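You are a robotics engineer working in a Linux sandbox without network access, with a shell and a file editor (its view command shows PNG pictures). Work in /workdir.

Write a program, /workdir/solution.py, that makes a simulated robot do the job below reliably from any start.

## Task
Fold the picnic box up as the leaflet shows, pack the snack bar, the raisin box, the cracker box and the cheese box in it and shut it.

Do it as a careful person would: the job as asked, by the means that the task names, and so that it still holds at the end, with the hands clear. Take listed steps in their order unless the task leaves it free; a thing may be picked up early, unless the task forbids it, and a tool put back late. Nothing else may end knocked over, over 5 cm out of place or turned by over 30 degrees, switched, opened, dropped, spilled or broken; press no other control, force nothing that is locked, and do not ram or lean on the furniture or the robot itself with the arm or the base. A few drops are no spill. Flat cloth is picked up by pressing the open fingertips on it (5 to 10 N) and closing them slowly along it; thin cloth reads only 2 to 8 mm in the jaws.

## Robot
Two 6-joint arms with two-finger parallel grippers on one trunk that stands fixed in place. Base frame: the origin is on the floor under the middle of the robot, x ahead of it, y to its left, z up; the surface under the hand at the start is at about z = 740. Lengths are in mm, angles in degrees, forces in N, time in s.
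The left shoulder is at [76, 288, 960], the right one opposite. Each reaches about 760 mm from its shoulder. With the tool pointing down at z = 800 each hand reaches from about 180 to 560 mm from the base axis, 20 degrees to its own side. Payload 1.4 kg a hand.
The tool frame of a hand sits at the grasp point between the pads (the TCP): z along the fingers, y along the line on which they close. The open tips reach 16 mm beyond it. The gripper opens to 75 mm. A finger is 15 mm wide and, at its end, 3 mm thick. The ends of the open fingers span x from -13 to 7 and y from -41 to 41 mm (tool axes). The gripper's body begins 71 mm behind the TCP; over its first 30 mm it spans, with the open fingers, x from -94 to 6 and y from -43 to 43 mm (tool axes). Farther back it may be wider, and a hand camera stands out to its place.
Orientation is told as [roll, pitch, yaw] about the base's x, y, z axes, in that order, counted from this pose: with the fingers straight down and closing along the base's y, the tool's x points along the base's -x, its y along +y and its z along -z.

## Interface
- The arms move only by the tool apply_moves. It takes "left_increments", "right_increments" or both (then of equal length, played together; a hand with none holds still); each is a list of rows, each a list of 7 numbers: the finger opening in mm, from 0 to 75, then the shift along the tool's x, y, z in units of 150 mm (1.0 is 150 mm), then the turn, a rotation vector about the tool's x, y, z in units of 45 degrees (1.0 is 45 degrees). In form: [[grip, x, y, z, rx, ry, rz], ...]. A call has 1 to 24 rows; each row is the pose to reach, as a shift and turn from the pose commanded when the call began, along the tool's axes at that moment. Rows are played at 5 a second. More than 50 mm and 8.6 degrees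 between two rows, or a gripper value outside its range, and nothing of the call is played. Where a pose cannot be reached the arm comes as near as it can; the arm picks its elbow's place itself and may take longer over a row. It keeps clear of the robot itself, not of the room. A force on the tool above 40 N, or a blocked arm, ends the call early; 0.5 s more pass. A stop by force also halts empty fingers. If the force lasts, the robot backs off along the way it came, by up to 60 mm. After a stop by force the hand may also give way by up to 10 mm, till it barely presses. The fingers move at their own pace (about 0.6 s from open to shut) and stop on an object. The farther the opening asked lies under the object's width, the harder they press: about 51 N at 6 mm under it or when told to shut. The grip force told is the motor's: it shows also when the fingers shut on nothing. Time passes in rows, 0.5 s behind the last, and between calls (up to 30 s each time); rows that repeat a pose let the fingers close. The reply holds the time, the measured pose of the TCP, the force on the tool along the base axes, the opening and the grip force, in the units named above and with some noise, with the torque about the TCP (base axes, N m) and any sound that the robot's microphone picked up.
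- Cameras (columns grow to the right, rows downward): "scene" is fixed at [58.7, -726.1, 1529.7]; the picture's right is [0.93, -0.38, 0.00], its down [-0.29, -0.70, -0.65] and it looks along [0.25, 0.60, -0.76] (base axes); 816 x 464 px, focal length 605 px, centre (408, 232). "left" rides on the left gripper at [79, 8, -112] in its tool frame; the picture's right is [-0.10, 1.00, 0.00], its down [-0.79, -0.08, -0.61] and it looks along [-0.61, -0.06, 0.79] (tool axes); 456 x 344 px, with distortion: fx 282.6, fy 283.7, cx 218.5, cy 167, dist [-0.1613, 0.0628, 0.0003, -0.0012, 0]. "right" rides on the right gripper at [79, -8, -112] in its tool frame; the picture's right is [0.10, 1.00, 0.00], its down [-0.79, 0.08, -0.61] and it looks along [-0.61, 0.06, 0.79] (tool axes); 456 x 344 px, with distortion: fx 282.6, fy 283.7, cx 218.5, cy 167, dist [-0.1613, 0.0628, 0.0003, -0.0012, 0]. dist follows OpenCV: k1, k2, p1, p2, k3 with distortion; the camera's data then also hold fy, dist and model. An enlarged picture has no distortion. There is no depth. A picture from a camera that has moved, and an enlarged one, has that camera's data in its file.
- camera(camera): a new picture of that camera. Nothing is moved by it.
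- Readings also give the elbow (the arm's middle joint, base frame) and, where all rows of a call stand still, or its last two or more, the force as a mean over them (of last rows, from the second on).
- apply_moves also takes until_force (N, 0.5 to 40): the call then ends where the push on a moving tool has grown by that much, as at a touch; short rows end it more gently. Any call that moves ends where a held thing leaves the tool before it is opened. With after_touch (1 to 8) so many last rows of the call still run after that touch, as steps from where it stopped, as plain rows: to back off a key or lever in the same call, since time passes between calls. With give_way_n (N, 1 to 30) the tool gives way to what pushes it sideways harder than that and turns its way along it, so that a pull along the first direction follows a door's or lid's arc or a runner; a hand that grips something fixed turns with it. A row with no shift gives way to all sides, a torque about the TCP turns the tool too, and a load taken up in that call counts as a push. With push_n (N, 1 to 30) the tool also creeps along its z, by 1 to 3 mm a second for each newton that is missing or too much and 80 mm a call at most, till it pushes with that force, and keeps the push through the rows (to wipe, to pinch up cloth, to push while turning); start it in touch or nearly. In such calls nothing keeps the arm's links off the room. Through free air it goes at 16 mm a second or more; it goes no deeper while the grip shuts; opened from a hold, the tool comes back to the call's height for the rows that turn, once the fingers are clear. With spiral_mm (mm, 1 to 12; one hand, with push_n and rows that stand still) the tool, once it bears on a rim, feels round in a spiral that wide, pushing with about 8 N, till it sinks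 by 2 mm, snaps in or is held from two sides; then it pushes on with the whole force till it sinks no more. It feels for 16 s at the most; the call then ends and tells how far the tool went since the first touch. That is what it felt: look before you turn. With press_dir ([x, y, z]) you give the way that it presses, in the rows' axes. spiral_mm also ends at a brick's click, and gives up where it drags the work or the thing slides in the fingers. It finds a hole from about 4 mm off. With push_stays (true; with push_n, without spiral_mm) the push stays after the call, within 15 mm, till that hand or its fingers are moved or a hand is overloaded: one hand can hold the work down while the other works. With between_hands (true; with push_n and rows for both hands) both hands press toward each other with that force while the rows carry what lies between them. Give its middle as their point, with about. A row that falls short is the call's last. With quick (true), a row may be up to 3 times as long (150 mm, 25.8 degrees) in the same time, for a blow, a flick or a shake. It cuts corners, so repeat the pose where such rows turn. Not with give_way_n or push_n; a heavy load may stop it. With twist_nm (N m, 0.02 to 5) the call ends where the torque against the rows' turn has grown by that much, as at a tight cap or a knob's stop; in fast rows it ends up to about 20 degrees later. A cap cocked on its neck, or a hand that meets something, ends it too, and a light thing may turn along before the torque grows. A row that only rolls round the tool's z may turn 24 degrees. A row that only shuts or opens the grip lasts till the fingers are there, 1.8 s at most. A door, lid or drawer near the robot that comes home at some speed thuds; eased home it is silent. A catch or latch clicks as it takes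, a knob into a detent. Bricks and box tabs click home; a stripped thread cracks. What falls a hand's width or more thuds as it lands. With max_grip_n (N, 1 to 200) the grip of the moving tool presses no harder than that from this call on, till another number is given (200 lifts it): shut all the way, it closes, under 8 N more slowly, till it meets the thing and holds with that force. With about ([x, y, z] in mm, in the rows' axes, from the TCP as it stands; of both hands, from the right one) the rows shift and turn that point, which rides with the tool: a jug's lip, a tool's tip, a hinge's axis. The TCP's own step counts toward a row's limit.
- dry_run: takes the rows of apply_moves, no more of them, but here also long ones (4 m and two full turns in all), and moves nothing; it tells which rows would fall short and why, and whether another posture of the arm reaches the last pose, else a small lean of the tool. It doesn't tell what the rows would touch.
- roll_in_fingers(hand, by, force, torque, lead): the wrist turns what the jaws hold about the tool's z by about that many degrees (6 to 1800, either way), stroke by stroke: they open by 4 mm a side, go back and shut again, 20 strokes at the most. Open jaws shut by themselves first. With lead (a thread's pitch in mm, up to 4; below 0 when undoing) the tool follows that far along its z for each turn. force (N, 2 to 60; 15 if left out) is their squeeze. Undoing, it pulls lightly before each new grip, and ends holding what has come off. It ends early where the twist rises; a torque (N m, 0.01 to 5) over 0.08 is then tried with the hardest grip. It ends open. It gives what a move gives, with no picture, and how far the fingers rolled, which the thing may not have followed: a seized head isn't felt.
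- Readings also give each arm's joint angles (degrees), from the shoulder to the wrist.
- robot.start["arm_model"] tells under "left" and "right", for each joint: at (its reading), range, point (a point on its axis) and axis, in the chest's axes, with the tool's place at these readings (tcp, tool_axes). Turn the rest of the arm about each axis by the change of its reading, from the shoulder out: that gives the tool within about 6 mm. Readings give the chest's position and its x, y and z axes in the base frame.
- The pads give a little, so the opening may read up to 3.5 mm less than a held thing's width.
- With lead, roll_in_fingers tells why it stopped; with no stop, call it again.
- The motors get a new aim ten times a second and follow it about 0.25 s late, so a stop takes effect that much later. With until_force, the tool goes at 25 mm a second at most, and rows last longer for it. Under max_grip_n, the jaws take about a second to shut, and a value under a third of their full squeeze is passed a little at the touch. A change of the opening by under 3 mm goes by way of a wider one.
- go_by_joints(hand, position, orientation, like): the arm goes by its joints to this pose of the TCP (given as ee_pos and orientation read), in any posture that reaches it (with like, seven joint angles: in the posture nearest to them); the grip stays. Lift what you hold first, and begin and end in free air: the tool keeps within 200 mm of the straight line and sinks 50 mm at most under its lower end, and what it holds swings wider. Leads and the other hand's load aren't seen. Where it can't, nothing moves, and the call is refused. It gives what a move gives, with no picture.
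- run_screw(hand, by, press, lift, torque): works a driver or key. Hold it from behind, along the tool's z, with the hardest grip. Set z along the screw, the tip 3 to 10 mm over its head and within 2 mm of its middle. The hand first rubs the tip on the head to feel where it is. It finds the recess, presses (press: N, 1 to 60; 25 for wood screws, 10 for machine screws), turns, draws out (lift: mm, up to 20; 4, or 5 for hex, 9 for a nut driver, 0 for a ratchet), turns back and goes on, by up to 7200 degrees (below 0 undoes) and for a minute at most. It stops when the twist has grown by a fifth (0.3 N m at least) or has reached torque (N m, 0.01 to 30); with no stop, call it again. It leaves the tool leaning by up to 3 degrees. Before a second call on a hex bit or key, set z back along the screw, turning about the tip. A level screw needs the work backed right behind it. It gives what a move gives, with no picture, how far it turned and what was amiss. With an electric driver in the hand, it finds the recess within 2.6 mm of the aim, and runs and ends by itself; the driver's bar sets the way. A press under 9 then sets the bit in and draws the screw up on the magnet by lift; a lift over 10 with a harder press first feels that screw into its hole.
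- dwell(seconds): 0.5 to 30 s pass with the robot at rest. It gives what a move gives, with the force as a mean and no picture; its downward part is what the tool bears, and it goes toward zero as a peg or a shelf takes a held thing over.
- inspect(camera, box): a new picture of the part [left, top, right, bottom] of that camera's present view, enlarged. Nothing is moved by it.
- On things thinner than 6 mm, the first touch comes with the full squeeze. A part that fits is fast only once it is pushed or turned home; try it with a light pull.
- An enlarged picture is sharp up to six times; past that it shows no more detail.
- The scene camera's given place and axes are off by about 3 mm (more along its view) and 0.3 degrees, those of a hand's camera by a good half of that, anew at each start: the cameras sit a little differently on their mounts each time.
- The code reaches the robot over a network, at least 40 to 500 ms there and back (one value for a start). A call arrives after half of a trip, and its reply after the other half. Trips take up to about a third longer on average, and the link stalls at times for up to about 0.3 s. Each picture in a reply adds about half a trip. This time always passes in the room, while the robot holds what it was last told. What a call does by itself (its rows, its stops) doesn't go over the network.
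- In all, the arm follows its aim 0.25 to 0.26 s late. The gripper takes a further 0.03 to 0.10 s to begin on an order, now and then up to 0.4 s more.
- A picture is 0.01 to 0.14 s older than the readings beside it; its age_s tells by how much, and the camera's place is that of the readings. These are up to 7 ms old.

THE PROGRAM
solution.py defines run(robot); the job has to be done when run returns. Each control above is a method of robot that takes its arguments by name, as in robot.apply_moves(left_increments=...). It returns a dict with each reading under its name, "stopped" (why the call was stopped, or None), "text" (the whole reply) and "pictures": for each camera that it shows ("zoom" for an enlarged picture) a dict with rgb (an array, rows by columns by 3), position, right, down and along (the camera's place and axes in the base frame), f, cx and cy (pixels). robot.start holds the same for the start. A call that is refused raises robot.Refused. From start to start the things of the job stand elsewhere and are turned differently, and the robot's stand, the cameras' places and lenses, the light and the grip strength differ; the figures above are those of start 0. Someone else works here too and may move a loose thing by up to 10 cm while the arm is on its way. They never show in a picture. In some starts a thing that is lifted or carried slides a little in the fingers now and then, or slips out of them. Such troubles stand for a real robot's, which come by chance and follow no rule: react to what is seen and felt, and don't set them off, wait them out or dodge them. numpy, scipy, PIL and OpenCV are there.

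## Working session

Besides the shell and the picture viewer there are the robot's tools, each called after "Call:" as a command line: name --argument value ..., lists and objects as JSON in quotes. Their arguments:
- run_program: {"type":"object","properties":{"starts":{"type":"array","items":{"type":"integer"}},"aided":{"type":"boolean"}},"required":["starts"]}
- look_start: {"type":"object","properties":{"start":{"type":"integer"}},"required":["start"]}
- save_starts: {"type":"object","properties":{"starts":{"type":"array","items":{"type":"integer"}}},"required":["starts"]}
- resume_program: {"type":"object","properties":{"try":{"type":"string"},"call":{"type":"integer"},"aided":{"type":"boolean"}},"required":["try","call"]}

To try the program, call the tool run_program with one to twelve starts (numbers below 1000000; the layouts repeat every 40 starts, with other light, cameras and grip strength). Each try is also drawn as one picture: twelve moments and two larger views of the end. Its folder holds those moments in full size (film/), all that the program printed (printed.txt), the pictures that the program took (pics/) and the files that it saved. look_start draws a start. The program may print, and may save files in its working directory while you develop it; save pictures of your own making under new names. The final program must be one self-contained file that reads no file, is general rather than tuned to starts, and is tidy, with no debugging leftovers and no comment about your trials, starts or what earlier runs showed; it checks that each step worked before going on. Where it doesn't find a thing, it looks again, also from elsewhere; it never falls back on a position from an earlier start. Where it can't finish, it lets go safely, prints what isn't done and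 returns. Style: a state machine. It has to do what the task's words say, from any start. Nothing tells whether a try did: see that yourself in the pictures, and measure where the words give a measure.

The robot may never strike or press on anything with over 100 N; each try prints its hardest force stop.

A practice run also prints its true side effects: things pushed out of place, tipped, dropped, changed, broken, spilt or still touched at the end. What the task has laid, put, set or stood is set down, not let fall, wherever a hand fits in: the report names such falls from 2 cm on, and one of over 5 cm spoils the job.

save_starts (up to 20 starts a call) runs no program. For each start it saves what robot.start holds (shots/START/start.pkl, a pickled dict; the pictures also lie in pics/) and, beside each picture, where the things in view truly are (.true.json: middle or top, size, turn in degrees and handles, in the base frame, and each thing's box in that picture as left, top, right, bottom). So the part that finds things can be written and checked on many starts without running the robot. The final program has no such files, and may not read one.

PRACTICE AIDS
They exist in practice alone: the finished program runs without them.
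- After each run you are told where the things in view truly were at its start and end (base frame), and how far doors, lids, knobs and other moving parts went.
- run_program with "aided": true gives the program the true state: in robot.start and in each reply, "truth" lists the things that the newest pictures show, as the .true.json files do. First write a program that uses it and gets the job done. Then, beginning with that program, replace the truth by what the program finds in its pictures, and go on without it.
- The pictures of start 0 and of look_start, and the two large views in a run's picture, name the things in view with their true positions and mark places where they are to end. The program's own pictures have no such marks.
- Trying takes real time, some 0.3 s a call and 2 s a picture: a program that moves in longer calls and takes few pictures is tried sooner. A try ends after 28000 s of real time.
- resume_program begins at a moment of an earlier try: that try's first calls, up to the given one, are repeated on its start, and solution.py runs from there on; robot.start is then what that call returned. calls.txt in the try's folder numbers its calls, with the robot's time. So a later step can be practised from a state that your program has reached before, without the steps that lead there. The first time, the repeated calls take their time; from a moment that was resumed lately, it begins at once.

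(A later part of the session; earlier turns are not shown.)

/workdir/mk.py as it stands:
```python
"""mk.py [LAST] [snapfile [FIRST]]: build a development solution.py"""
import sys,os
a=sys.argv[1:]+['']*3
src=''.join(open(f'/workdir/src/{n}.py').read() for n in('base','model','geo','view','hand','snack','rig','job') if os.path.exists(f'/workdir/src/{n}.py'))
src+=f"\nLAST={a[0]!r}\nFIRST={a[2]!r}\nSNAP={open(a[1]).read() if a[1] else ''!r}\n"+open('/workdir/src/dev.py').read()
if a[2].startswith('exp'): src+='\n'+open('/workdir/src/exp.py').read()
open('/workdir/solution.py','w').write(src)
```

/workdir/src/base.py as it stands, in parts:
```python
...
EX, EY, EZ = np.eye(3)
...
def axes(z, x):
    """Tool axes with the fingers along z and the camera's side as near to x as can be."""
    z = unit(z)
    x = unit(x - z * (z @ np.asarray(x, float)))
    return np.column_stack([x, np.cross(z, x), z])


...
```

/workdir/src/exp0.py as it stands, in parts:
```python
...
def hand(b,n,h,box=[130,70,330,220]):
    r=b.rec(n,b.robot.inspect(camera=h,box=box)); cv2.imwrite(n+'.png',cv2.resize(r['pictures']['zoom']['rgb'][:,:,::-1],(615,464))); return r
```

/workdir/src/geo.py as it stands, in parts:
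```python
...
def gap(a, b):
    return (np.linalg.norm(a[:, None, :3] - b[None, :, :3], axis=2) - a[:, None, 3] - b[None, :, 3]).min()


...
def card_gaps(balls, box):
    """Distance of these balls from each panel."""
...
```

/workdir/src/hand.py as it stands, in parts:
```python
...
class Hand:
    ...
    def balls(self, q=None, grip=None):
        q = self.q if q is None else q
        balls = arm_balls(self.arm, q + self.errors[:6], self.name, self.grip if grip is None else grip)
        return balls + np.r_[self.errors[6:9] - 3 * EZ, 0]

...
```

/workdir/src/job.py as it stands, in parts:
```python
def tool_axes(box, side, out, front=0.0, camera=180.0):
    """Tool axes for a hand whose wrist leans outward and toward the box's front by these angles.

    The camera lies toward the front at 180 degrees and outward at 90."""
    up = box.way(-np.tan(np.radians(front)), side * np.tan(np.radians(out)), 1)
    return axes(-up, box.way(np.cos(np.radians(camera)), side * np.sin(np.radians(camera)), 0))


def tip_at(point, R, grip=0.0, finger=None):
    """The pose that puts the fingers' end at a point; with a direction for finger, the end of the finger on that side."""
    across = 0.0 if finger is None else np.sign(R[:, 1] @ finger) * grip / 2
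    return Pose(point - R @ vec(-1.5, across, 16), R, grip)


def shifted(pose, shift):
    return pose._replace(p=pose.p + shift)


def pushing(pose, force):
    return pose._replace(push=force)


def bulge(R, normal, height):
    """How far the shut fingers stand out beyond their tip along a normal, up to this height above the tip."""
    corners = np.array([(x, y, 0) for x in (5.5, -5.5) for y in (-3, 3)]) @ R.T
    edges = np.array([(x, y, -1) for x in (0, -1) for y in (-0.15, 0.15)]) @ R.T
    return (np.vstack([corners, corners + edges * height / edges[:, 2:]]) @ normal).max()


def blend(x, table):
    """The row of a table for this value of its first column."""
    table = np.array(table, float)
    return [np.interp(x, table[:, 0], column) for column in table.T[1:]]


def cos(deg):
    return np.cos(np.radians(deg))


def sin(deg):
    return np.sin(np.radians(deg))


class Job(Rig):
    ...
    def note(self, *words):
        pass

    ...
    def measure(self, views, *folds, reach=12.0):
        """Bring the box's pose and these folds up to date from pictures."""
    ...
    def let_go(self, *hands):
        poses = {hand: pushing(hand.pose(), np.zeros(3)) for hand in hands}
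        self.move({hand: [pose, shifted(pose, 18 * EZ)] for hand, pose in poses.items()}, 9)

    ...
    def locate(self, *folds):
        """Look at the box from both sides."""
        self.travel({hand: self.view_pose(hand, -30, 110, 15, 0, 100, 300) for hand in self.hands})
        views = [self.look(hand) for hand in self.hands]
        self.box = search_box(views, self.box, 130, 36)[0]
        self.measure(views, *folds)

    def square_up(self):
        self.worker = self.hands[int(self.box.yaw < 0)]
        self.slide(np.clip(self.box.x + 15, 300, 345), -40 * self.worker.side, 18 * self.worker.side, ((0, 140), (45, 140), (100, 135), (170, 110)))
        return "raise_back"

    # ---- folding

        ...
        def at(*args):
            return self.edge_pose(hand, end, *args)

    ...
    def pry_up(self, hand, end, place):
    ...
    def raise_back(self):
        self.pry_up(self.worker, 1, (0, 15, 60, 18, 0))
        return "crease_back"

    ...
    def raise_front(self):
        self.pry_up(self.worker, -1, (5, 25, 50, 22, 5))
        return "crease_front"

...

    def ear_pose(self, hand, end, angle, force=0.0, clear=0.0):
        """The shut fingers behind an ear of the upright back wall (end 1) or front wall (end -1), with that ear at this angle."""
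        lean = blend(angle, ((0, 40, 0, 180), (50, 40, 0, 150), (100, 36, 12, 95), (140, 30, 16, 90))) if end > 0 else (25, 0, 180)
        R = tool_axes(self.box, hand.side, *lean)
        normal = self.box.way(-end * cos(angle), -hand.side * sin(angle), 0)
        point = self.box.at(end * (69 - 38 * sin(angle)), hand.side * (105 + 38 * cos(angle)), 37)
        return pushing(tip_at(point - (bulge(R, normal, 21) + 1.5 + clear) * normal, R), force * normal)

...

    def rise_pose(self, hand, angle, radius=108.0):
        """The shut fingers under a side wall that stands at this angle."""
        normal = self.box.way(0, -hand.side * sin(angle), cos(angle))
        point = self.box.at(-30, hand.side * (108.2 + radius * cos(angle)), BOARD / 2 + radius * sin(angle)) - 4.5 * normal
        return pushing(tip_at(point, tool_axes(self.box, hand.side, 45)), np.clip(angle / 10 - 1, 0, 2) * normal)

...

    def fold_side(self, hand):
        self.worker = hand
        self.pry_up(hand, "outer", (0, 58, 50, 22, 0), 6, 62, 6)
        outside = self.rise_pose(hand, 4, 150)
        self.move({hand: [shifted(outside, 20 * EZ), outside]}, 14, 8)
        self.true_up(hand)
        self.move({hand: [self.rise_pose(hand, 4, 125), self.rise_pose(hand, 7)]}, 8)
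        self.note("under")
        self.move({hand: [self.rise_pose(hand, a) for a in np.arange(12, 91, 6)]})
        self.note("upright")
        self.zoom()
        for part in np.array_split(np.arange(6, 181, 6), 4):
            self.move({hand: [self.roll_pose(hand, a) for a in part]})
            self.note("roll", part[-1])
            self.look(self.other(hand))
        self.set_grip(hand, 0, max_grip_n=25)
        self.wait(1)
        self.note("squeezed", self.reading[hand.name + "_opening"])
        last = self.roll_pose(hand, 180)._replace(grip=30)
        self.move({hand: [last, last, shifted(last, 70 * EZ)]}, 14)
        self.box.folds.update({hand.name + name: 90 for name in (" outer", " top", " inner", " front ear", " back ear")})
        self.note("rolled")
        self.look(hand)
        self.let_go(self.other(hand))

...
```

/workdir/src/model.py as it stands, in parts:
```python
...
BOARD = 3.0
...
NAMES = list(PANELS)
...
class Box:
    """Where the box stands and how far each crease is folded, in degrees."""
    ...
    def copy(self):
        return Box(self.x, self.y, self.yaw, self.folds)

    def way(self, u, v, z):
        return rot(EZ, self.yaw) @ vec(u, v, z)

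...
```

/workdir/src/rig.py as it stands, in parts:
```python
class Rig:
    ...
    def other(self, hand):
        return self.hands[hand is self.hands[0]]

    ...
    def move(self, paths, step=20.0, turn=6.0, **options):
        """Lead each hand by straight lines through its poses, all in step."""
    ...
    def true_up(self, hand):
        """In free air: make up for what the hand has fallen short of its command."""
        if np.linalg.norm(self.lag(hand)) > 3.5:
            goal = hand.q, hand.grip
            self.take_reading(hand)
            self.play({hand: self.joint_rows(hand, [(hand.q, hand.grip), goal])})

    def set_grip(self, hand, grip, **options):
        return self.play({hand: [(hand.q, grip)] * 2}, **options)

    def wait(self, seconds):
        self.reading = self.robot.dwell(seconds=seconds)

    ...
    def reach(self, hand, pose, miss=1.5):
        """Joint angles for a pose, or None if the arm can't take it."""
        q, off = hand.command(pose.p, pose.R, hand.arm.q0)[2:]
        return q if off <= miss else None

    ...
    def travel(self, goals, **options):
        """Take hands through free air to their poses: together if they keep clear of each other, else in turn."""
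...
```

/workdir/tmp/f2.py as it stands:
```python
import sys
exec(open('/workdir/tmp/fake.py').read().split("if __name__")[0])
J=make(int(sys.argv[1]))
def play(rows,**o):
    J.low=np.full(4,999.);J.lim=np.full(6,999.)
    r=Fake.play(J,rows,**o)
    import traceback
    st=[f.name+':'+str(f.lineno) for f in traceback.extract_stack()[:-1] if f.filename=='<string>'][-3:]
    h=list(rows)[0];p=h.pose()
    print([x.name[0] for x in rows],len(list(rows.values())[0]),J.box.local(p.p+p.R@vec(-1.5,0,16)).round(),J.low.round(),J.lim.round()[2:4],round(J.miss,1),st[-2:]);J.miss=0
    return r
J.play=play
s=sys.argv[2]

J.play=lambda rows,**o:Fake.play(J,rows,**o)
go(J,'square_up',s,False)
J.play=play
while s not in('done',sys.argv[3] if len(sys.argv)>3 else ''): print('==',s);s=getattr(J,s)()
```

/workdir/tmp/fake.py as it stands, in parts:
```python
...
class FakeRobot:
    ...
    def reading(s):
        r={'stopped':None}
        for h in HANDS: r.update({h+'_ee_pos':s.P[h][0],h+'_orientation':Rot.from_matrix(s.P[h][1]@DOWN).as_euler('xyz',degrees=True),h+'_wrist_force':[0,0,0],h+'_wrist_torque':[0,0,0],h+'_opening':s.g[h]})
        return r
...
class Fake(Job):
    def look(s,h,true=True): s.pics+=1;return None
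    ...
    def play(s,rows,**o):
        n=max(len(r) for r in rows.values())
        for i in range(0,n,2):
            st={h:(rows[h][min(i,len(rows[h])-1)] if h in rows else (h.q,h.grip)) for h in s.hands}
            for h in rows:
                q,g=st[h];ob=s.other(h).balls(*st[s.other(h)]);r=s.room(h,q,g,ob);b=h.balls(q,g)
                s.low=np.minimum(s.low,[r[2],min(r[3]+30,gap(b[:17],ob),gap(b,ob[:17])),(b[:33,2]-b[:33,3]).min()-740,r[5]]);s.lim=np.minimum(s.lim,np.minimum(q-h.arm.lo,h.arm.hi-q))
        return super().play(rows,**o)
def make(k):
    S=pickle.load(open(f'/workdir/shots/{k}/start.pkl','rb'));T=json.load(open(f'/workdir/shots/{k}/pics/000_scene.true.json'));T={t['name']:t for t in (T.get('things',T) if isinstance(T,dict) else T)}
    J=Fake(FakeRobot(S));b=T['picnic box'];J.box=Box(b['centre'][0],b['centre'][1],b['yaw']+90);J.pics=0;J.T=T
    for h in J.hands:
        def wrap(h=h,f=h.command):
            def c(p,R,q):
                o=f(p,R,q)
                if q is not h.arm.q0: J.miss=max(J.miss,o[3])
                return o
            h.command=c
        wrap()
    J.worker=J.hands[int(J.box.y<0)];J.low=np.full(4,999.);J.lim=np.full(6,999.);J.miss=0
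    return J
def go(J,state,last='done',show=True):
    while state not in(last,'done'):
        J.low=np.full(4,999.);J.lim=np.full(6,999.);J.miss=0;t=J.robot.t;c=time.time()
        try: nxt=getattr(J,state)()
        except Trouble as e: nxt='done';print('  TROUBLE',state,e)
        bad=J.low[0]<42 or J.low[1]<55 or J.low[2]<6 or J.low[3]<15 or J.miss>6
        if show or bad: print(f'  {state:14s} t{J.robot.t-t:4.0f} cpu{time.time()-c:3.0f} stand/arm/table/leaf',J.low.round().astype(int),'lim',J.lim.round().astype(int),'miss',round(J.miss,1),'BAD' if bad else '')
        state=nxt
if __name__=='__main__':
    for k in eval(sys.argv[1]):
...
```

```bash
cd /workdir
python3 - <<'E'
s=open('src/job.py').read()
a=s.index('    def ear_pose(self'); b=s.index('    def rise_pose(self')
s=s[:a]+'''    def rim_pose(self, hand, angle, grip=0.0, lift=0.0, down=0.0):
        """The fingers astride the top of the front wall, with that wall at this angle."""
        radial, outward = self.box.way(-cos(angle), 0, sin(angle)), self.box.way(0, hand.side, 0)
        R = axes(-cos(28) * radial - sin(28) * outward, outward)
        return pushing(tip_at(self.box.at(-66.5, hand.side * 58, BOARD / 2 + lift) + 38 * radial, R, grip), -down * EZ)

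    def take_rim(self, hand, beside):
        """Hold the box by its front wall, while the other hand goes to a pose beside it."""
        pose = self.rim_pose(hand, self.box.folds["front"], 36)
        self.travel({hand: shifted(pose, -48 * pose.R[:, 2]), self.other(hand): beside})
        self.true_up(hand)
        self.move({hand: [pose]}, 12)
        self.set_grip(hand, 0)
        self.box.folds["front"] = 84
        self.move({hand: [self.rim_pose(hand, 84, down=14)]})
        self.note("rim", self.reading[hand.name + "_opening"])

    def leave_rim(self, hand):
        pose = self.rim_pose(hand, 82)
        self.move({hand: [pose]})
        self.set_grip(hand, 30)
        self.move({hand: [shifted(pose, -48 * pose.R[:, 2])._replace(grip=30)]})

    def ear_pose(self, hand, end, angle, force=0.0, clear=0.0):
        """The shut fingers behind an ear of the upright back wall (end 1) or front wall (end -1), with that ear at this angle."""
        lean = blend(angle, ((0, 40, 0, 180), (50, 40, 0, 150), (100, 36, 12, 95), (140, 30, 16, 90))) if end > 0 else (25, 0, 180)
        R = tool_axes(self.box, hand.side, *lean)
        radial, along, normal = ear_axes(self.box, hand.side, end, self.box.folds["back" if end > 0 else "front"], angle)
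        point = self.box.at(end * 66.5, hand.side * 105, BOARD / 2) + 34 * radial + 40 * along
        return pushing(tip_at(point - (bulge(R, normal, 21) + 1.5 + clear) * normal, R), force * normal)

    def fold_ears(self, hand):
        self.worker = hand
        for end, name in ((-1, " front ear"), (1, " back ear")):
            first = self.ear_pose(hand, end, 0, 0, 24)
            beside = shifted(first, self.box.way(0, hand.side * 50, 25))
            if end < 0:
                self.take_rim(self.other(hand), beside)
            else:
                self.travel({hand: beside})
            self.move({hand: [first, self.ear_pose(hand, end, 0)]}, 14)
            for part in np.array_split(np.arange(8, 149, 7), 3):
                self.move({hand: [self.ear_pose(hand, end, min(a, 143), min(a / 8, 2.5) + 2 * (a > 130)) for a in part]})
                self.note("ear", part[-1])
            self.wait(6)
            self.note("creased")
            self.box.folds[hand.name + name] = 83
            last = self.ear_pose(hand, end, 70)
            self.move({hand: [self.ear_pose(hand, end, a) for a in (125, 105, 85, 70)] + [shifted(last, self.box.way(0, hand.side * 45, 35))]})
            self.note("ear in")

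    def first_ears(self):
        self.fold_ears(self.hands[0])
        self.leave_rim(self.hands[1])
        return "second_ears"

    def second_ears(self):
        self.fold_ears(self.hands[1])
        return "first_side"

'''+s[b:]
s=s.replace('''def blend(x, table):''','''def ear_axes(box, side, end, angle, fold):
    """For an ear of the back wall (end 1) or front wall (end -1): the ways up its hinge, out to its end, and of its folding."""
    radial, normal = box.way(end * cos(angle), 0, sin(angle)), box.way(-end * sin(angle), 0, cos(angle))
    outward = box.way(0, side, 0)
    return radial, cos(fold) * outward + sin(fold) * normal, cos(fold) * normal - sin(fold) * outward


def blend(x, table):''')
a=s.index('    def fold_side(self'); b=s.index('        self.note("upright")')
s=s[:a]+'''    def fold_side(self, hand):
        self.worker, holder = hand, self.other(hand)
        outside = self.rise_pose(hand, 4, 155)
        self.travel({hand: shifted(outside, 25 * EZ)})
        self.measure([self.look(hand)])
        self.move({hand: [self.rise_pose(hand, 4, 155)], holder: [self.rim_pose(holder, 84, lift=20)]}, 8)
        self.note("lifted")
        self.move({hand: [self.rise_pose(hand, 4, 125), self.rise_pose(hand, 10)]}, 10)
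        self.move({hand: [self.rise_pose(hand, 12)], holder: [self.rim_pose(holder, 80, down=18)]}, 8)
        self.note("under")
        self.move({hand: [self.rise_pose(hand, a) for a in np.arange(18, 55, 6)]})
        self.note("half")
        self.move({hand: [self.rise_pose(hand, a) for a in np.arange(60, 91, 6)]})
        self.move({holder: [self.rim_pose(holder, 91, down=18)]})
'''+s[b:]
s=s.replace('''        self.look(hand)
        self.let_go(self.other(hand))

    def first_side(self):
        self.fold_side(self.hands[0])
        return "second_side"

    def second_side(self):
        self.fold_side(self.hands[1])''','''        self.look(hand)
        self.leave_rim(holder)

    def first_side(self):
        self.fold_side(self.hands[1])
        return "second_side"

    def second_side(self):
        self.take_rim(self.hands[1], shifted(self.rise_pose(self.hands[0], 4, 155), 25 * EZ))
        self.fold_side(self.hands[0])''')
s=s.replace("self.pry_up(self.worker, -1, (5, 25, 50, 22, 5))","self.pry_up(self.worker, -1, (16, 45, 20, 24, 0))").replace("self.pry_up(self.worker, 1, (0, 15, 60, 18, 0))","self.pry_up(self.worker, 1, (0, 30, 60, 20, 0))")
open('src/job.py','w').write(s)
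E
python3 tmp/fake.py "[36]" square_up;  python3 tmp/f2.py 36 first_ears second_side | cut -c1-120
```

```text
36 418 38 -3
  square_up      t  14 cpu  1 stand/arm/table/leaf [ 75 118  70 500] lim [129  72  49   6  72  31] miss 0.0 
  raise_back     t  20 cpu  1 stand/arm/table/leaf [120  56  66 500] lim [136  73  53  38  67  44] miss 0.0 
  crease_back    t  44 cpu  2 stand/arm/table/leaf [102 112  19 500] lim [124  51  26  19  30  18] miss 0.0 
  raise_front    t  19 cpu  1 stand/arm/table/leaf [146  68  55 500] lim [140  70  76  32  70  61] miss 0.0 
  crease_front   t  45 cpu  2 stand/arm/table/leaf [ 89 127  18 500] lim [119  50  33   7  31   7] miss 0.0 
  first_ears     t  50 cpu  1 stand/arm/table/leaf [ 39  94  72 500] lim [134  52  39  27  45  52] miss 0.0 BAD
  second_ears    t  47 cpu  1 stand/arm/table/leaf [ 39  94  72 500] lim [135  52  39  27  45  52] miss 0.0 BAD
  first_side     t  30 cpu  1 stand/arm/table/leaf [110  98  38 500] lim [132  67  42  30  40  62] miss 0.0 
  second_side    t  37 cpu  1 stand/arm/table/leaf [110  98  38 500] lim [132  67  42  19  40  58] miss 0.0 
== first_ears
['r', 'l'] 3 [-75. -81.  81.] [ 59. 167. 122. 500.] [42. 36.] 0.0 ['take_rim:1061', 'travel:726']
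['r'] 4 [-70. -58.  39.] [136. 227. 106. 500.] [47. 69.] 0.0 ['take_rim:1063', 'move:636']
['r'] 2 [-70. -58.  39.] [136. 221.  96. 500.] [48. 77.] 0 ['take_rim:1064', 'set_grip:660']
['r'] 3 [-87. -74.  25.] [125. 224.  89. 500.] [47. 74.] 0.0 ['take_rim:1066', 'move:636']
['l'] 6 [-104.  145.   32.] [ 39. 179.  91. 500.] [39. 62.] 0.0 ['fold_ears:1092', 'move:636']
['l'] 7 [-45. 140.  40.] [ 71. 184.  94. 500.] [47. 59.] 0.0 ['fold_ears:1094', 'move:636']
['l'] 7 [-31.  98.  42.] [123. 148. 101. 500.] [62. 57.] 0.0 ['fold_ears:1094', 'move:636']
['l'] 7 [-52.  72.  40.] [119. 118.  99. 500.] [67. 57.] 0.0 ['fold_ears:1094', 'move:636']
['l'] 8 [-35. 171.  74.] [125. 126. 101. 500.] [65. 50.] 0.0 ['fold_ears:1100', 'move:636']
['l'] 4 [103. 195.  57.] [179. 224. 114. 500.] [64. 30.] 0 ['fold_ears:1091', 'travel:726']
['l'] 6 [ 79. 145.  34.] [216. 258.  76. 500.] [52. 27.] 0.0 ['fold_ears:1092', 'move:636']
['l'] 7 [ 38. 131.  40.] [212. 221.  78. 500.] [70. 41.] 0.0 ['fold_ears:1094', 'move:636']
['l'] 14 [ 30. 101.  43.] [212. 131.  72. 500.] [61. 50.] 0.0 ['fold_ears:1094', 'move:636']
['l'] 7 [53. 69. 47.] [227.  94.  80. 500.] [58. 78.] 0.0 ['fold_ears:1094', 'move:636']
['l'] 15 [ 35. 169.  74.] [221. 101.  73. 500.] [58. 49.] 0.0 ['fold_ears:1100', 'move:636']
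['r'] 3 [-72. -58.  39.] [127. 213.  91. 500.] [46. 76.] 0.0 ['leave_rim:1071', 'move:636']
['r'] 2 [-72. -58.  39.] [131. 213.  95. 500.] [46. 79.] 0 ['leave_rim:1072', 'set_grip:660']
['r'] 3 [-78. -81.  81.] [131. 224. 110. 500.] [45. 69.] 0.0 ['leave_rim:1073', 'move:636']
== second_ears
['l', 'r'] 8 [-75.  81.  81.] [ 66. 212. 135. 500.] [42. 45.] 0 ['take_rim:1061', 'travel:726']
['l'] 4 [-70.  58.  39.] [136. 227. 106. 500.] [47. 69.] 0.0 ['take_rim:1063', 'move:636']
['l'] 2 [-70.  58.  39.] [136. 221.  96. 500.] [48. 77.] 0 ['take_rim:1064', 'set_grip:660']
['l'] 3 [-87.  74.  25.] [125. 224.  89. 500.] [47. 74.] 0.0 ['take_rim:1066', 'move:636']
['r'] 6 [-104. -145.   32.] [ 39. 179.  91. 500.] [39. 62.] 0.0 ['fold_ears:1092', 'move:636']
['r'] 7 [ -45. -140.   40.] [ 71. 184.  94. 500.] [47. 59.] 0.0 ['fold_ears:1094', 'move:636']
['r'] 7 [-31. -98.  42.] [123. 148. 101. 500.] [62. 57.] 0.0 ['fold_ears:1094', 'move:636']
['r'] 7 [-52. -72.  40.] [119. 118.  99. 500.] [67. 57.] 0.0 ['fold_ears:1094', 'move:636']
['r'] 8 [ -35. -171.   74.] [125. 126. 101. 500.] [65. 50.] 0.0 ['fold_ears:1100', 'move:636']
['r'] 4 [ 103. -195.   57.] [179. 224. 114. 500.] [64. 30.] 0 ['fold_ears:1091', 'travel:726']
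['r'] 6 [  79. -145.   34.] [216. 258.  76. 500.] [52. 27.] 0.0 ['fold_ears:1092', 'move:636']
['r'] 7 [  38. -131.   40.] [212. 221.  78. 500.] [70. 41.] 0.0 ['fold_ears:1094', 'move:636']
['r'] 14 [  30. -101.   43.] [212. 131.  72. 500.] [61. 50.] 0.0 ['fold_ears:1094', 'move:636']
['r'] 7 [ 53. -69.  47.] [227.  94.  80. 500.] [58. 78.] 0.0 ['fold_ears:1094', 'move:636']
['r'] 15 [  35. -169.   74.] [221. 101.  73. 500.] [58. 49.] 0.0 ['fold_ears:1100', 'move:636']
== first_side
['r'] 6 [ -30. -263.   33.] [144. 238.  72. 500.] [73. 40.] 0 ['fold_side:1132', 'travel:726']
['r', 'l'] 4 [ -30. -263.    8.] [128. 328.  46. 500.] [47. 40.] 0.0 ['fold_side:1134', 'move:636']
['r'] 6 [ -30. -215.   16.] [130. 298.  38. 500.] [68. 45.] 0.0 ['fold_side:1136', 'move:636']
['r', 'l'] 3 [ -30. -214.   20.] [110. 290.  49. 500.] [42. 51.] 0.0 ['fold_side:1137', 'move:636']
['r'] 7 [ -30. -171.   90.] [131. 229.  63. 500.] [66. 46.] 0.0 ['fold_side:1139', 'move:636']
['r'] 6 [ -30. -110.  112.] [142. 178. 127. 500.] [66. 47.] 0.0 ['fold_side:1141', 'move:636']
['l'] 2 [-81.  77.  24.] [126. 161.  88. 500.] [48. 72.] 0.0 ['fold_side:1142', 'move:636']
['r'] 8 [ -31. -100.   75.] [137. 126. 115. 500.] [64. 53.] 0.0 ['fold_side:1146', 'move:636']
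['r'] 8 [-31. -91.  40.] [131. 122.  83. 500.] [63. 62.] 0.0 ['fold_side:1146', 'move:636']
['r'] 7 [-31. -95.  30.] [132. 118.  89. 500.] [65. 51.] 0.0 ['fold_side:1146', 'move:636']
['r'] 7 [ -30. -105.   23.] [134. 100. 106. 500.] [75. 42.] 0.0 ['fold_side:1146', 'move:636']
['r'] 2 [ -30. -105.   23.] [134. 100. 109. 500.] [81. 42.] 0 ['fold_side:1149', 'set_grip:660']
['r'] 7 [ -30. -105.   93.] [134.  98. 109. 500.] [81. 30.] 0.0 ['fold_side:1153', 'move:636']
['l'] 3 [-72.  58.  39.] [131.  98.  90. 500.] [46. 69.] 0.0 ['leave_rim:1071', 'move:636']
['l'] 2 [-72.  58.  39.] [131. 102.  95. 500.] [46. 79.] 0 ['leave_rim:1072', 'set_grip:660']
['l'] 3 [-78.  81.  81.] [131. 105. 110. 500.] [45. 70.] 0.0 ['leave_rim:1073', 'move:636']
```

```bash
cd /workdir; python3 - <<'E'
s=open('src/job.py').read()
s=s.replace("if end > 0 else (25, 0, 180)","if end > 0 else blend(angle, ((0, 25, 0, 145), (40, 25, 0, 180)))")
s=s.replace("first = self.ear_pose(hand, end, 0, 0, 24)","first = self.ear_pose(hand, end, 0, 0, 16)")
open('src/job.py','w').write(s)
E
python3 tmp/fake.py "[36]" square_up | tail -4; python3 mk.py second_side runs/043_start36/snap_first_ears_104.txt
```

```text
  first_ears     t  49 cpu  1 stand/arm/table/leaf [ 66  94  72 500] lim [134  55  42  29  45  52] miss 0.0 
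  second_ears    t  46 cpu  1 stand/arm/table/leaf [ 66  94  72 500] lim [135  55  42  29  45  52] miss 0.0 
  first_side     t  30 cpu  1 stand/arm/table/leaf [110  98  38 500] lim [132  67  42  30  40  62] miss 0.0 
  second_side    t  37 cpu  1 stand/arm/table/leaf [110  98  38 500] lim [132  67  42  19  40  58] miss 0.0 
```

Call:
resume_program --try "043_start36" --call 104 --aided true

```text
start 36: the program ran to its end; ended at 288 s after 42 calls; force stops 1, the hardest at 40 N; side effects: picnic front is still touched; picnic right inner is still touched; picture: runs/044_start36/film.png
truly, at the start (base frame, mm): picnic box middle [418.0, 38.0, 741.0], turned -93.0 degrees; snack bar middle [623.0, 368.0, 750.0], turned 67.0 degrees; picnic box inside top [422.0, 38.0, 743.0], turned -93.0 degrees; raisin box middle [390.0, 379.0, 768.0], turned -180.0 degrees; cracker box middle [508.0, -349.0, 768.0], turned -51.0 degrees; cheese box middle [389.0, -328.0, 765.0], turned 152.0 degrees; picnic box left outer wall middle [425.0, 178.0, 741.0], turned to 0.0 degrees (shut 90.0, open 0.0); picnic box left wall top middle [427.0, 212.0, 741.0], turned to 0.0 degrees (shut 90.0, open 0.0); picnic box left front ear middle [328.0, 177.0, 741.0], turned to -0.0 degrees (shut 90.0, open 0.0); picnic box left inner wall middle [429.0, 247.0, 741.0], turned to 0.0 degrees (shut 90.0, open 0.0); picnic box left back ear middle [522.0, 168.0, 741.0], turned to 0.0 degrees (shut 90.0, open 0.0); picnic box front wall middle [321.0, 43.0, 741.0], turned to 0.0 degrees (shut 90.0, open 0.0); picnic box right front ear middle [315.0, -92.0, 741.0], turned to -0.0 degrees (shut 90.0, open 0.0); picnic box back wall middle [516.0, 33.0, 741.0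], turned to -0.0 degrees (shut 90.0, open 0.0); picnic box right outer wall middle [411.0, -102.0, 741.0], turned to 0.0 degrees (shut 90.0, open 0.0); picnic box right wall top middle [409.0, -137.0, 741.0], turned to 0.0 degrees (shut 90.0, open 0.0)
truly, at the end (base frame, mm): picnic box middle [396.0, 6.0, 742.0], turned -92.0 degrees; snack bar middle [623.0, 368.0, 750.0], turned 67.0 degrees; picnic box inside top [400.0, 6.0, 743.0], turned -92.0 degrees; raisin box middle [390.0, 379.0, 768.0], turned -180.0 degrees; cracker box middle [508.0, -349.0, 768.0], turned -51.0 degrees; cheese box middle [372.0, -360.0, 750.0], turned 152.0 degrees; picnic box left front ear middle [360.0, 112.0, 776.0], turned to 92.4 degrees (shut 90.0, open 0.0); picnic box right inner wall middle [388.0, -201.0, 755.0], turned to 4.3 degrees (shut 90.0, open 0.0); picnic box front wall middle [326.0, 9.0, 773.0], turned to 82.8 degrees (shut 90.0, open 0.0); picnic box right wall top middle [389.0, -168.0, 747.0], turned to 4.5 degrees (shut 90.0, open 0.0); picnic box left outer wall middle [402.0, 146.0, 742.0], turned to 0.1 degrees (shut 90.0, open 0.0); picnic box right outer wall middle [391.0, -133.0, 744.0], turned to 4.8 degrees (shut 90.0, open 0.0); picnic box left wall top middle [403.0, 181.0, 742.0], turned to 0.8 degrees (shut 90.0, open 0.0); picnic box right front ear middle [352.0, -95.0, 776.0], turned to 93.7 degrees (shut 90.0, open 0.0); picnic box left back ear middle [462.0, 136.0, 774.0], turned to 25.8 degrees (shut 90.0, open 0.0); picnic box right back ear middle [456.0, -130.0, 773.0], turned to 16.6 degrees (shut 90.0, open 0.0)
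truly, parts that move: picnic box left outer wall turns from 90 (shut) to 0 (open) degrees: 0 at the start, -8.5 to 0.7 on the way, 0.1 at the end; picnic box left wall top turns from 90 (shut) to 0 (open) degrees: 0 at the start, 0 to 4.8 on the way, 0.8 at the end; picnic box left front ear turns from 90 (shut) to 0 (open) degrees: -0 at the start, -25.5 to 157.1 on the way, 92.4 at the end; picnic box left inner wall turns from 90 (shut) to 0 (open) degrees: 0 at the start, 0 to 1.8 on the way, 0.9 at the end; picnic box left back ear turns from 90 (shut) to 0 (open) degrees: 0 at the start, -1.1 to 51 on the way, 25.8 at the end; picnic box front wall turns from 90 (shut) to 0 (open) degrees: 0 at the start, 0 to 130.4 on the way, 82.8 at the end; picnic box right front ear turns from 90 (shut) to 0 (open) degrees: -0 at the start, -0 to 159 on the way, 93.7 at the end; picnic box back wall turns from 90 (shut) to 0 (open) degrees: -0 at the start, -0 to 139.5 on the way, 94 at the end
 [-7, -3, 0] a 2 F [2, 0, 0] H 15 | 402 1 -6 LFE157 fr84 ba73
113 creased tip [-48, 74, 39] d [-8, -3, 1] a 2 F [2, 0, 0] H 15 | 402 1 -6 LFE157 fr84 ba73
114 ear in tip [-34, 172, 73] d [1, 0, -1] a 0 F [1, 0, -2] H 15 | 402 1 -6 fr84 LFE93
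117 ear 50 tip [50, 132, 42] d [-1, -3, 0] a 0 F [5, 0, -1] H 15 | 402 1 -6 tilt 1 LBE46 fr85 LFE93
118 ear 99 tip [67, 121, 54] d [29, 14, 8] a 6 F [10, 16, 3] H 22 | 405 -5 -9 tilt 8 LBE51 fr92 LO-6 LW73 LFE93
119 ear 148 tip [99, 108, 62] d [49, 32, 19] a 12 F [9, 26, 8] H 32 | 402 -26 -12 tilt 2 LBE50 fr85 LO-8 LW90 LT4 LFE92
120 creased tip [99, 107, 62] d [48, 31, 19] a 12 F [11, 24, 7] H 33 | 402 -27 -12 tilt 2 LBE48 fr85 LO-8 LW90 LT5 RO2 LFE92
121 ear in tip [43, 171, 78] d [0, 2, -2] a 0 F [4, 0, -2] H 29 | 391 -18 -6 fr86 LBE26 LW52 LFE92
== second_ears 124 t 235.6
128 rim 2.5 tip [-114, -195, 55] d [-1, 0, 0] a 0 F [1, 0, 0] H 22 | 403 -4 -5 LFE92 fr84 LBE26
130 ear 50 tip [-49, -140, 40] d [1, 4, 2] a 1 F [-5, 0, 3] H 19 | 403 -4 -5 RFE48 LFE92 fr84 LBE26
131 ear 99 tip [-32, -102, 40] d [-2, 2, 0] a 0 F [-4, -2, 2] H 21 | 403 -4 -5 RFE103 LFE92 fr84 LBE26
132 ear 148 tip [-48, -73, 40] d [-7, 4, 1] a 1 F [3, 0, 0] H 21 | 403 -4 -5 RFE159 LFE92 fr84 LBE26
133 creased tip [-48, -73, 40] d [-8, 4, 1] a 1 F [1, 0, 0] H 20 | 403 -4 -5 RFE159 LFE92 fr84 LBE26
134 ear in tip [-35, -171, 71] d [1, 0, -3] a 0 F [0, 0, -2] H 21 | 403 -4 -5 LFE92 fr84 RFE94 LBE26
137 ear 50 tip [51, -135, 42] d [-1, 0, 0] a 0 F [4, -3, -1] H 20 | 403 -4 -5 tilt 1 RBE43 LFE92 fr84 RW-27 RFE94
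138 ear 99 tip [76, -92, 69] d [38, 14, 23] a 8 F [14, 2, 4] H 27 | 374 -14 -18 tilt 4 LFE92 fr89 ba93 RW-125 RBE42 LW51 li22 LBE26
139 ear 148 tip [75, -71, 58] d [25, 5, 16] a 5 F [5, -6, 7] H 25 | 388 -11 -11 LFE92 fr85 ba94 RW-140 RBE42 LW51 li45 LBE26
140 creased tip [75, -71, 58] d [25, 5, 16] a 5 F [2, -7, 8] H 25 | 388 -10 -11 LFE92 fr85 ba94 RW-140 RBE41 LW51 li45 LBE26
141 ear in tip [44, -169, 78] d [1, 0, -2] a 0 F [2, 0, -2] H 21 | 393 -9 -9 LFE92 RBE40 fr85 RW-83 LW50 li42
== first_side 141 t 280.8
143 measure 22 est 400.7 -16.2 -4.7 {} sd [1.8, 1.0, 0.4] | 393 -9 -8 LFE92 fr85 LW50 li41 LBE26
144 lifted tip [-30, -262, 7] d [0, 1, -1] a 0 F [-2, 2, 3] H 0 | 399 -13 -5 tilt 8 LFE92 fr77 LW50 LBE26
   ! 146 stopped in row 3 (left hand): the force on the tool passed its limit at 40 N (the readings
146 stopped tip [-27, -220, 11] d [3, -6, -9] a 1 F [0, -4, -1] H 0 | 396 6 -2 LFE92 RI4 fr83 RT4 RO5 RFE94 LBE26 RBE17
TROUBLE dev abort
```

```bash
cd /workdir
cat > tmp/k5.py <<'E'
exec(open('/workdir/tmp/fake.py').read().split("if __name__")[0])
J=make(36);h=J.hands[0];o=J.hands[1];J.box=Box(410,0,0,{'front':84,'back':76,'left front ear':92})
ob=o.balls(J.reach(o,J.rim_pose(o,84)),3)
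def P(f,lean,r=34,s=40):
    R=tool_axes(J.box,1,*lean);radial,along,normal=ear_axes(J.box,1,1,J.box.folds['back'],f)
    pt=J.box.at(66.5,105,1.5)+r*radial+s*along;b=bulge(R,normal,21)
    return tip_at(pt-(b+1.5)*normal,R),b
for f in(0,30,60,90,120,150):
    res=[]
    for out in(15,25,35,45,52):
      for fr in(-5,5,12,20,28):
        for cam in(60,75,90,110,140,180):
            p,b=P(f,(out,fr,cam));q=J.reach(h,p)
            if q is None: continue
            g=[]
            for back,lid in((74,-8),(84,4)):
                B=J.box.copy();B.folds.update({'back':back,'lid':lid});bl=h.balls(q,0);c=card_gaps(bl,B);c[NAMES.index('left back ear')]=99;g.append(c)
            g=np.min(g,0)
            res.append((min(g.min(),14)-.35*b,out,fr,cam,round(g.min()),NAMES[g.argmin()],round(b),round(gap(bl,ob)),round(np.minimum(q-h.arm.lo,h.arm.hi-q).min())))
    print(f);[print('   ',r[1:]) for r in sorted(res,reverse=True)[:5]]
E
python3 tmp/k5.py
```

```text
0
    (45, -5, 180, 25, 'left wing', 9, 236, 31)
    (52, -5, 180, 37, 'left wing', 10, 237, 32)
    (52, -5, 140, 24, 'left wing', 12, 238, 33)
    (45, 5, 180, 27, 'left wing', 12, 232, 41)
    (52, 5, 180, 37, 'left wing', 12, 239, 34)
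30
    (52, 5, 140, 15, 'left wing', 5, 218, 34)
    (52, 12, 140, 15, 'left wing', 5, 214, 35)
    (52, -5, 180, 32, 'left wing', 6, 219, 34)
    (45, -5, 180, 23, 'left wing', 6, 219, 37)
    (52, 5, 180, 33, 'left wing', 6, 219, 34)
60
    (52, -5, 180, 18, 'left wing', 4, 198, 34)
    (52, 5, 180, 20, 'left wing', 5, 199, 34)
    (52, 12, 180, 23, 'left wing', 5, 198, 35)
    (45, 12, 180, 15, 'left wing', 5, 190, 43)
    (52, 20, 180, 25, 'left wing', 5, 197, 37)
90
    (52, 20, 90, 20, 'left wing', 4, 115, 41)
    (52, 28, 90, 24, 'back', 4, 108, 40)
    (52, 12, 60, 18, 'left wing', 4, 120, 5)
    (52, 12, 75, 18, 'left wing', 4, 121, 22)
    (52, 20, 75, 24, 'back', 4, 115, 24)
120
    (52, 20, 60, 18, 'left wing', 2, 94, 13)
    (52, 28, 60, 18, 'left front ear', 2, 89, 16)
    (52, 28, 75, 21, 'back', 2, 88, 29)
    (45, 20, 60, 20, 'left wing', 3, 81, 16)
    (45, 28, 60, 21, 'back', 3, 75, 19)
150
    (52, 28, 60, 9, 'back', 4, 78, 18)
    (45, 28, 60, 9, 'back', 3, 66, 21)
    (15, 28, 90, 9, 'back', 4, 28, 57)
    (52, 28, 75, 9, 'back', 3, 79, 31)
    (15, 28, 75, 9, 'back', 3, 25, 45)
```

```bash
cd /workdir; python3 - <<'E'
src=open('/workdir/tmp/k5.py').read().split("for f in(0,30")[0]
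exec(src)
for T in (((0,50,10,100),(60,50,16,100),(100,50,22,85),(150,46,28,72)),((0,50,0,150),(50,50,12,135),(90,50,22,92),(150,46,28,72)),((0,52,15,90),(150,48,28,75))):
  print(T)
  for f in range(0,151,15):
    p,b=P(f,blend(f,T));q=J.reach(h,p);g=[]
    for back,lid in((74,-8),(84,4)):
        B=J.box.copy();B.folds.update({'back':back,'lid':lid});bl=h.balls(q,0);c=card_gaps(bl,B);c[NAMES.index('left back ear')]=99;g.append(c)
    g=np.min(g,0);print(f'  {f}:{g.min():.0f}{NAMES[g.argmin()][-4:]} b{b:.0f} a{gap(bl,ob):.0f} l{np.minimum(q-h.arm.lo,h.arm.hi-q).min():.0f}',end=' |')
  print()
E
```

```text
((0, 50, 10, 100), (60, 50, 16, 100), (100, 50, 22, 85), (150, 46, 28, 72))
  0:-4wing b16 a192 l38 |  15:-4wing b11 a183 l38 |  30:-7wing b11 a175 l38 |  45:-4wing b10 a165 l39 |  60:-2wing b9 a152 l40 |  75:14wing b7 a130 l42 |  90:21wing b4 a110 l42 |  105:19wing b4 a97 l38 |  120:18wing b3 a84 l35 |  135:15back b2 a75 l33 |  150:8back b3 a69 l31 |
((0, 50, 0, 150), (50, 50, 12, 135), (90, 50, 22, 92), (150, 46, 28, 72))
  0:25wing b13 a236 l36 |  15:18wing b9 a226 l36 |  30:12wing b5 a214 l37 |  45:4wing b4 a202 l38 |  60:-8wing b3 a181 l39 |  75:-7wing b5 a143 l41 |  90:21wing b4 a110 l45 |  105:20wing b4 a95 l42 |  120:18wing b3 a83 l38 |  135:15back b2 a74 l34 |  150:8back b3 a69 l31 |
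((0, 52, 15, 90), (150, 48, 28, 75))
  0:-7wing b18 a180 l34 |  15:-2wing b19 a175 l32 |  30:8wing b18 a166 l30 |  45:18wing b16 a155 l29 |  60:27wing b13 a141 l30 |  75:27back b8 a124 l31 |  90:24back b4 a108 l32 |  105:22wing b4 a96 l33 |  120:20wing b3 a85 l33 |  135:15back b2 a77 l33 |  150:8back b3 a72 l33 |
```

```bash
cd /workdir; python3 - <<'E'
src=open('/workdir/tmp/k5.py').read().split("for f in(0,30")[0]
exec(src)
for T in (((0,50,26,88),(150,47,28,75)),((0,48,20,80),(150,47,28,75)),((0,45,26,85),(150,45,28,75))):
  print(T)
  for f in range(0,151,25):
    p,b=P(f,blend(f,T),36,42);q=J.reach(h,p);g=[]
    for back,lid in((74,-8),(84,4)):
        B=J.box.copy();B.folds.update({'back':back,'lid':lid});bl=h.balls(q,0);c=card_gaps(bl,B);c[NAMES.index('left back ear')]=99;g.append(c)
    B=J.box.copy();B.folds['left back ear']=f;e=card_gaps(bl,B)[NAMES.index('left back ear')]
    g=np.min(g,0);print(f'  {f}:{g.min():.0f}{NAMES[g.argmin()][-4:]} b{b:.0f} e{e:.0f} a{gap(bl,ob):.0f} l{np.minimum(q-h.arm.lo,h.arm.hi-q).min():.0f}',end=' |')
  print()
E
```

```text
((0, 50, 26, 88), (150, 47, 28, 75))
  0:-4wing b24 e7 a167 l32 |  25:12wing b24 e11 a162 l29 |  50:27wing b19 e10 a145 l29 |  75:30back b10 e4 a119 l31 |  100:26back b4 e-0 a94 l33 |  125:21back b3 e-3 a77 l34 |  150:9back b3 e-3 a68 l33 |
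((0, 48, 20, 80), (150, 47, 28, 75))
  0:-7wing b25 e7 a168 l23 |  25:12wing b24 e11 a163 l21 |  50:27wing b19 e10 a146 l23 |  75:29back b9 e4 a120 l27 |  100:26back b4 e-0 a94 l30 |  125:21back b3 e-3 a77 l33 |  150:9back b3 e-3 a68 l33 |
((0, 45, 26, 85), (150, 45, 28, 75))
  0:-10wing b25 e5 a159 l31 |  25:9wing b25 e9 a155 l28 |  50:26wing b21 e11 a140 l28 |  75:30back b12 e4 a114 l31 |  100:26back b4 e-1 a88 l33 |  125:21back b3 e-3 a72 l34 |  150:9back b3 e-3 a64 l34 |
```

```bash
cd /workdir; python3 - <<'E'
s=open('src/job.py').read()
s=s.replace("blend(angle, ((0, 40, 0, 180), (50, 40, 0, 150), (100, 36, 12, 95), (140, 30, 16, 90)))","blend(angle, ((0, 55, 28, 88), (60, 50, 26, 84), (150, 47, 28, 75)))")
s=s.replace("34 * radial + 40 * along","36 * radial + 43 * along").replace("bulge(R, normal, 21) + 1.5 + clear","bulge(R, normal, 13 if end > 0 else 19) + 1.5 + clear")
s=s.replace("first = self.ear_pose(hand, end, 0, 0, 16)","first = self.ear_pose(hand, end, 0, 0, 10)")
s=s.replace("""            for part in np.array_split(np.arange(8, 149, 7), 3):
                self.move({hand: [self.ear_pose(hand, end, min(a, 143), min(a / 8, 2.5) + 2 * (a > 130)) for a in part]})
                self.note("ear", part[-1])
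            self.wait(6)""","""            for part in np.array_split(np.arange(8, 145, 8), 2):
                self.move({hand: [self.ear_pose(hand, end, a, min(a / 8, 3)) for a in part]})
                self.note("ear", part[-1])
            self.wait(3)""")
s=s.replace("""holder: [self.rim_pose(holder, 84, lift=20)]}, 8)""","""holder: [self.rim_pose(holder, 77, lift=19)]}, 8)""")
s=s.replace("""        self.move({hand: [self.rise_pose(hand, 12)], holder: [self.rim_pose(holder, 80, down=18)]}, 8)
""","""        self.move({hand: [self.rise_pose(hand, 12)] * 3, holder: [self.rim_pose(holder, 79, lift=4), self.rim_pose(holder, 80), self.rim_pose(holder, 81, down=12)]}, 5)
""").replace("self.rim_pose(holder, 91, down=18)","self.rim_pose(holder, 91, down=14)").replace("self.rim_pose(hand, 84, down=14)","self.rim_pose(hand, 84, down=10)")
open('src/job.py','w').write(s)
s=open('tmp/fake.py').read()
s=s.replace("                s.low=np.minimum(","                c=card_gaps(b,s.box);s.hit|={h.name[0]+':'+NAMES[j]+'%d'%(c[j]//3*3) for j in np.flatnonzero(c<0) if NAMES[j] in('lid','tuck','back','left wing','right wing')}\n                s.low=np.minimum(")
s=s.replace("J.miss=0;t=J.robot.t","J.miss=0;J.hit=set();t=J.robot.t").replace("J.miss=0\n    return J","J.miss=0;J.hit=set()\n    return J").replace("'BAD' if bad else '')","'BAD' if bad else '',*sorted(J.hit))")
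open('tmp/fake.py','w').write(s)
E
python3 tmp/fake.py "[36]" square_up ; python3 mk.py second_side runs/043_start36/snap_first_ears_104.txt
```

```text
36 418 38 -3
  square_up      t  14 cpu  1 stand/arm/table/leaf [ 75 118  70 500] lim [129  72  49   6  72  31] miss 0.0 
  raise_back     t  20 cpu  1 stand/arm/table/leaf [120  56  66 500] lim [136  73  53  38  67  44] miss 0.0 
  crease_back    t  44 cpu  1 stand/arm/table/leaf [102 112  19 500] lim [124  51  26  19  30  18] miss 0.0  l:lid-21 l:lid-24 l:lid-27 l:tuck-18 l:tuck-24 l:tuck-27 l:tuck-30 r:right wing-12 r:right wing-3 r:right wing-6 r:right wing-9
  raise_front    t  19 cpu  1 stand/arm/table/leaf [146  68  55 500] lim [140  70  76  32  70  61] miss 0.0  r:lid-3 r:lid-6 r:tuck-3 r:tuck-6 r:tuck-9
  crease_front   t  45 cpu  2 stand/arm/table/leaf [ 89 127  18 500] lim [119  50  33   7  31   7] miss 0.0  r:lid-6 r:tuck-3 r:tuck-9
  first_ears     t  40 cpu  1 stand/arm/table/leaf [ 74 102  39 500] lim [134  78  38  37  33  20] miss 0.0 
  second_ears    t  37 cpu  1 stand/arm/table/leaf [ 74 102  39 500] lim [135  78  38  48  33  20] miss 0.0 
  first_side     t  33 cpu  1 stand/arm/table/leaf [122  98  38 500] lim [132  67  42  30  40  27] miss 0.0  r:lid-12 r:lid-15 r:lid-18 r:lid-3 r:right wing-12 r:right wing-3 r:right wing-6 r:right wing-9 r:tuck-12 r:tuck-18 r:tuck-21 r:tuck-24 r:tuck-3
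  second_side    t  38 cpu  1 stand/arm/table/leaf [122  98  38 500] lim [132  67  42  19  40  58] miss 0.0  l:left wing-12 l:left wing-3 l:left wing-6 l:left wing-9 l:lid-12 l:lid-15 l:lid-18 l:lid-3 l:tuck-12 l:tuck-18 l:tuck-21 l:tuck-24 l:tuck-3
```

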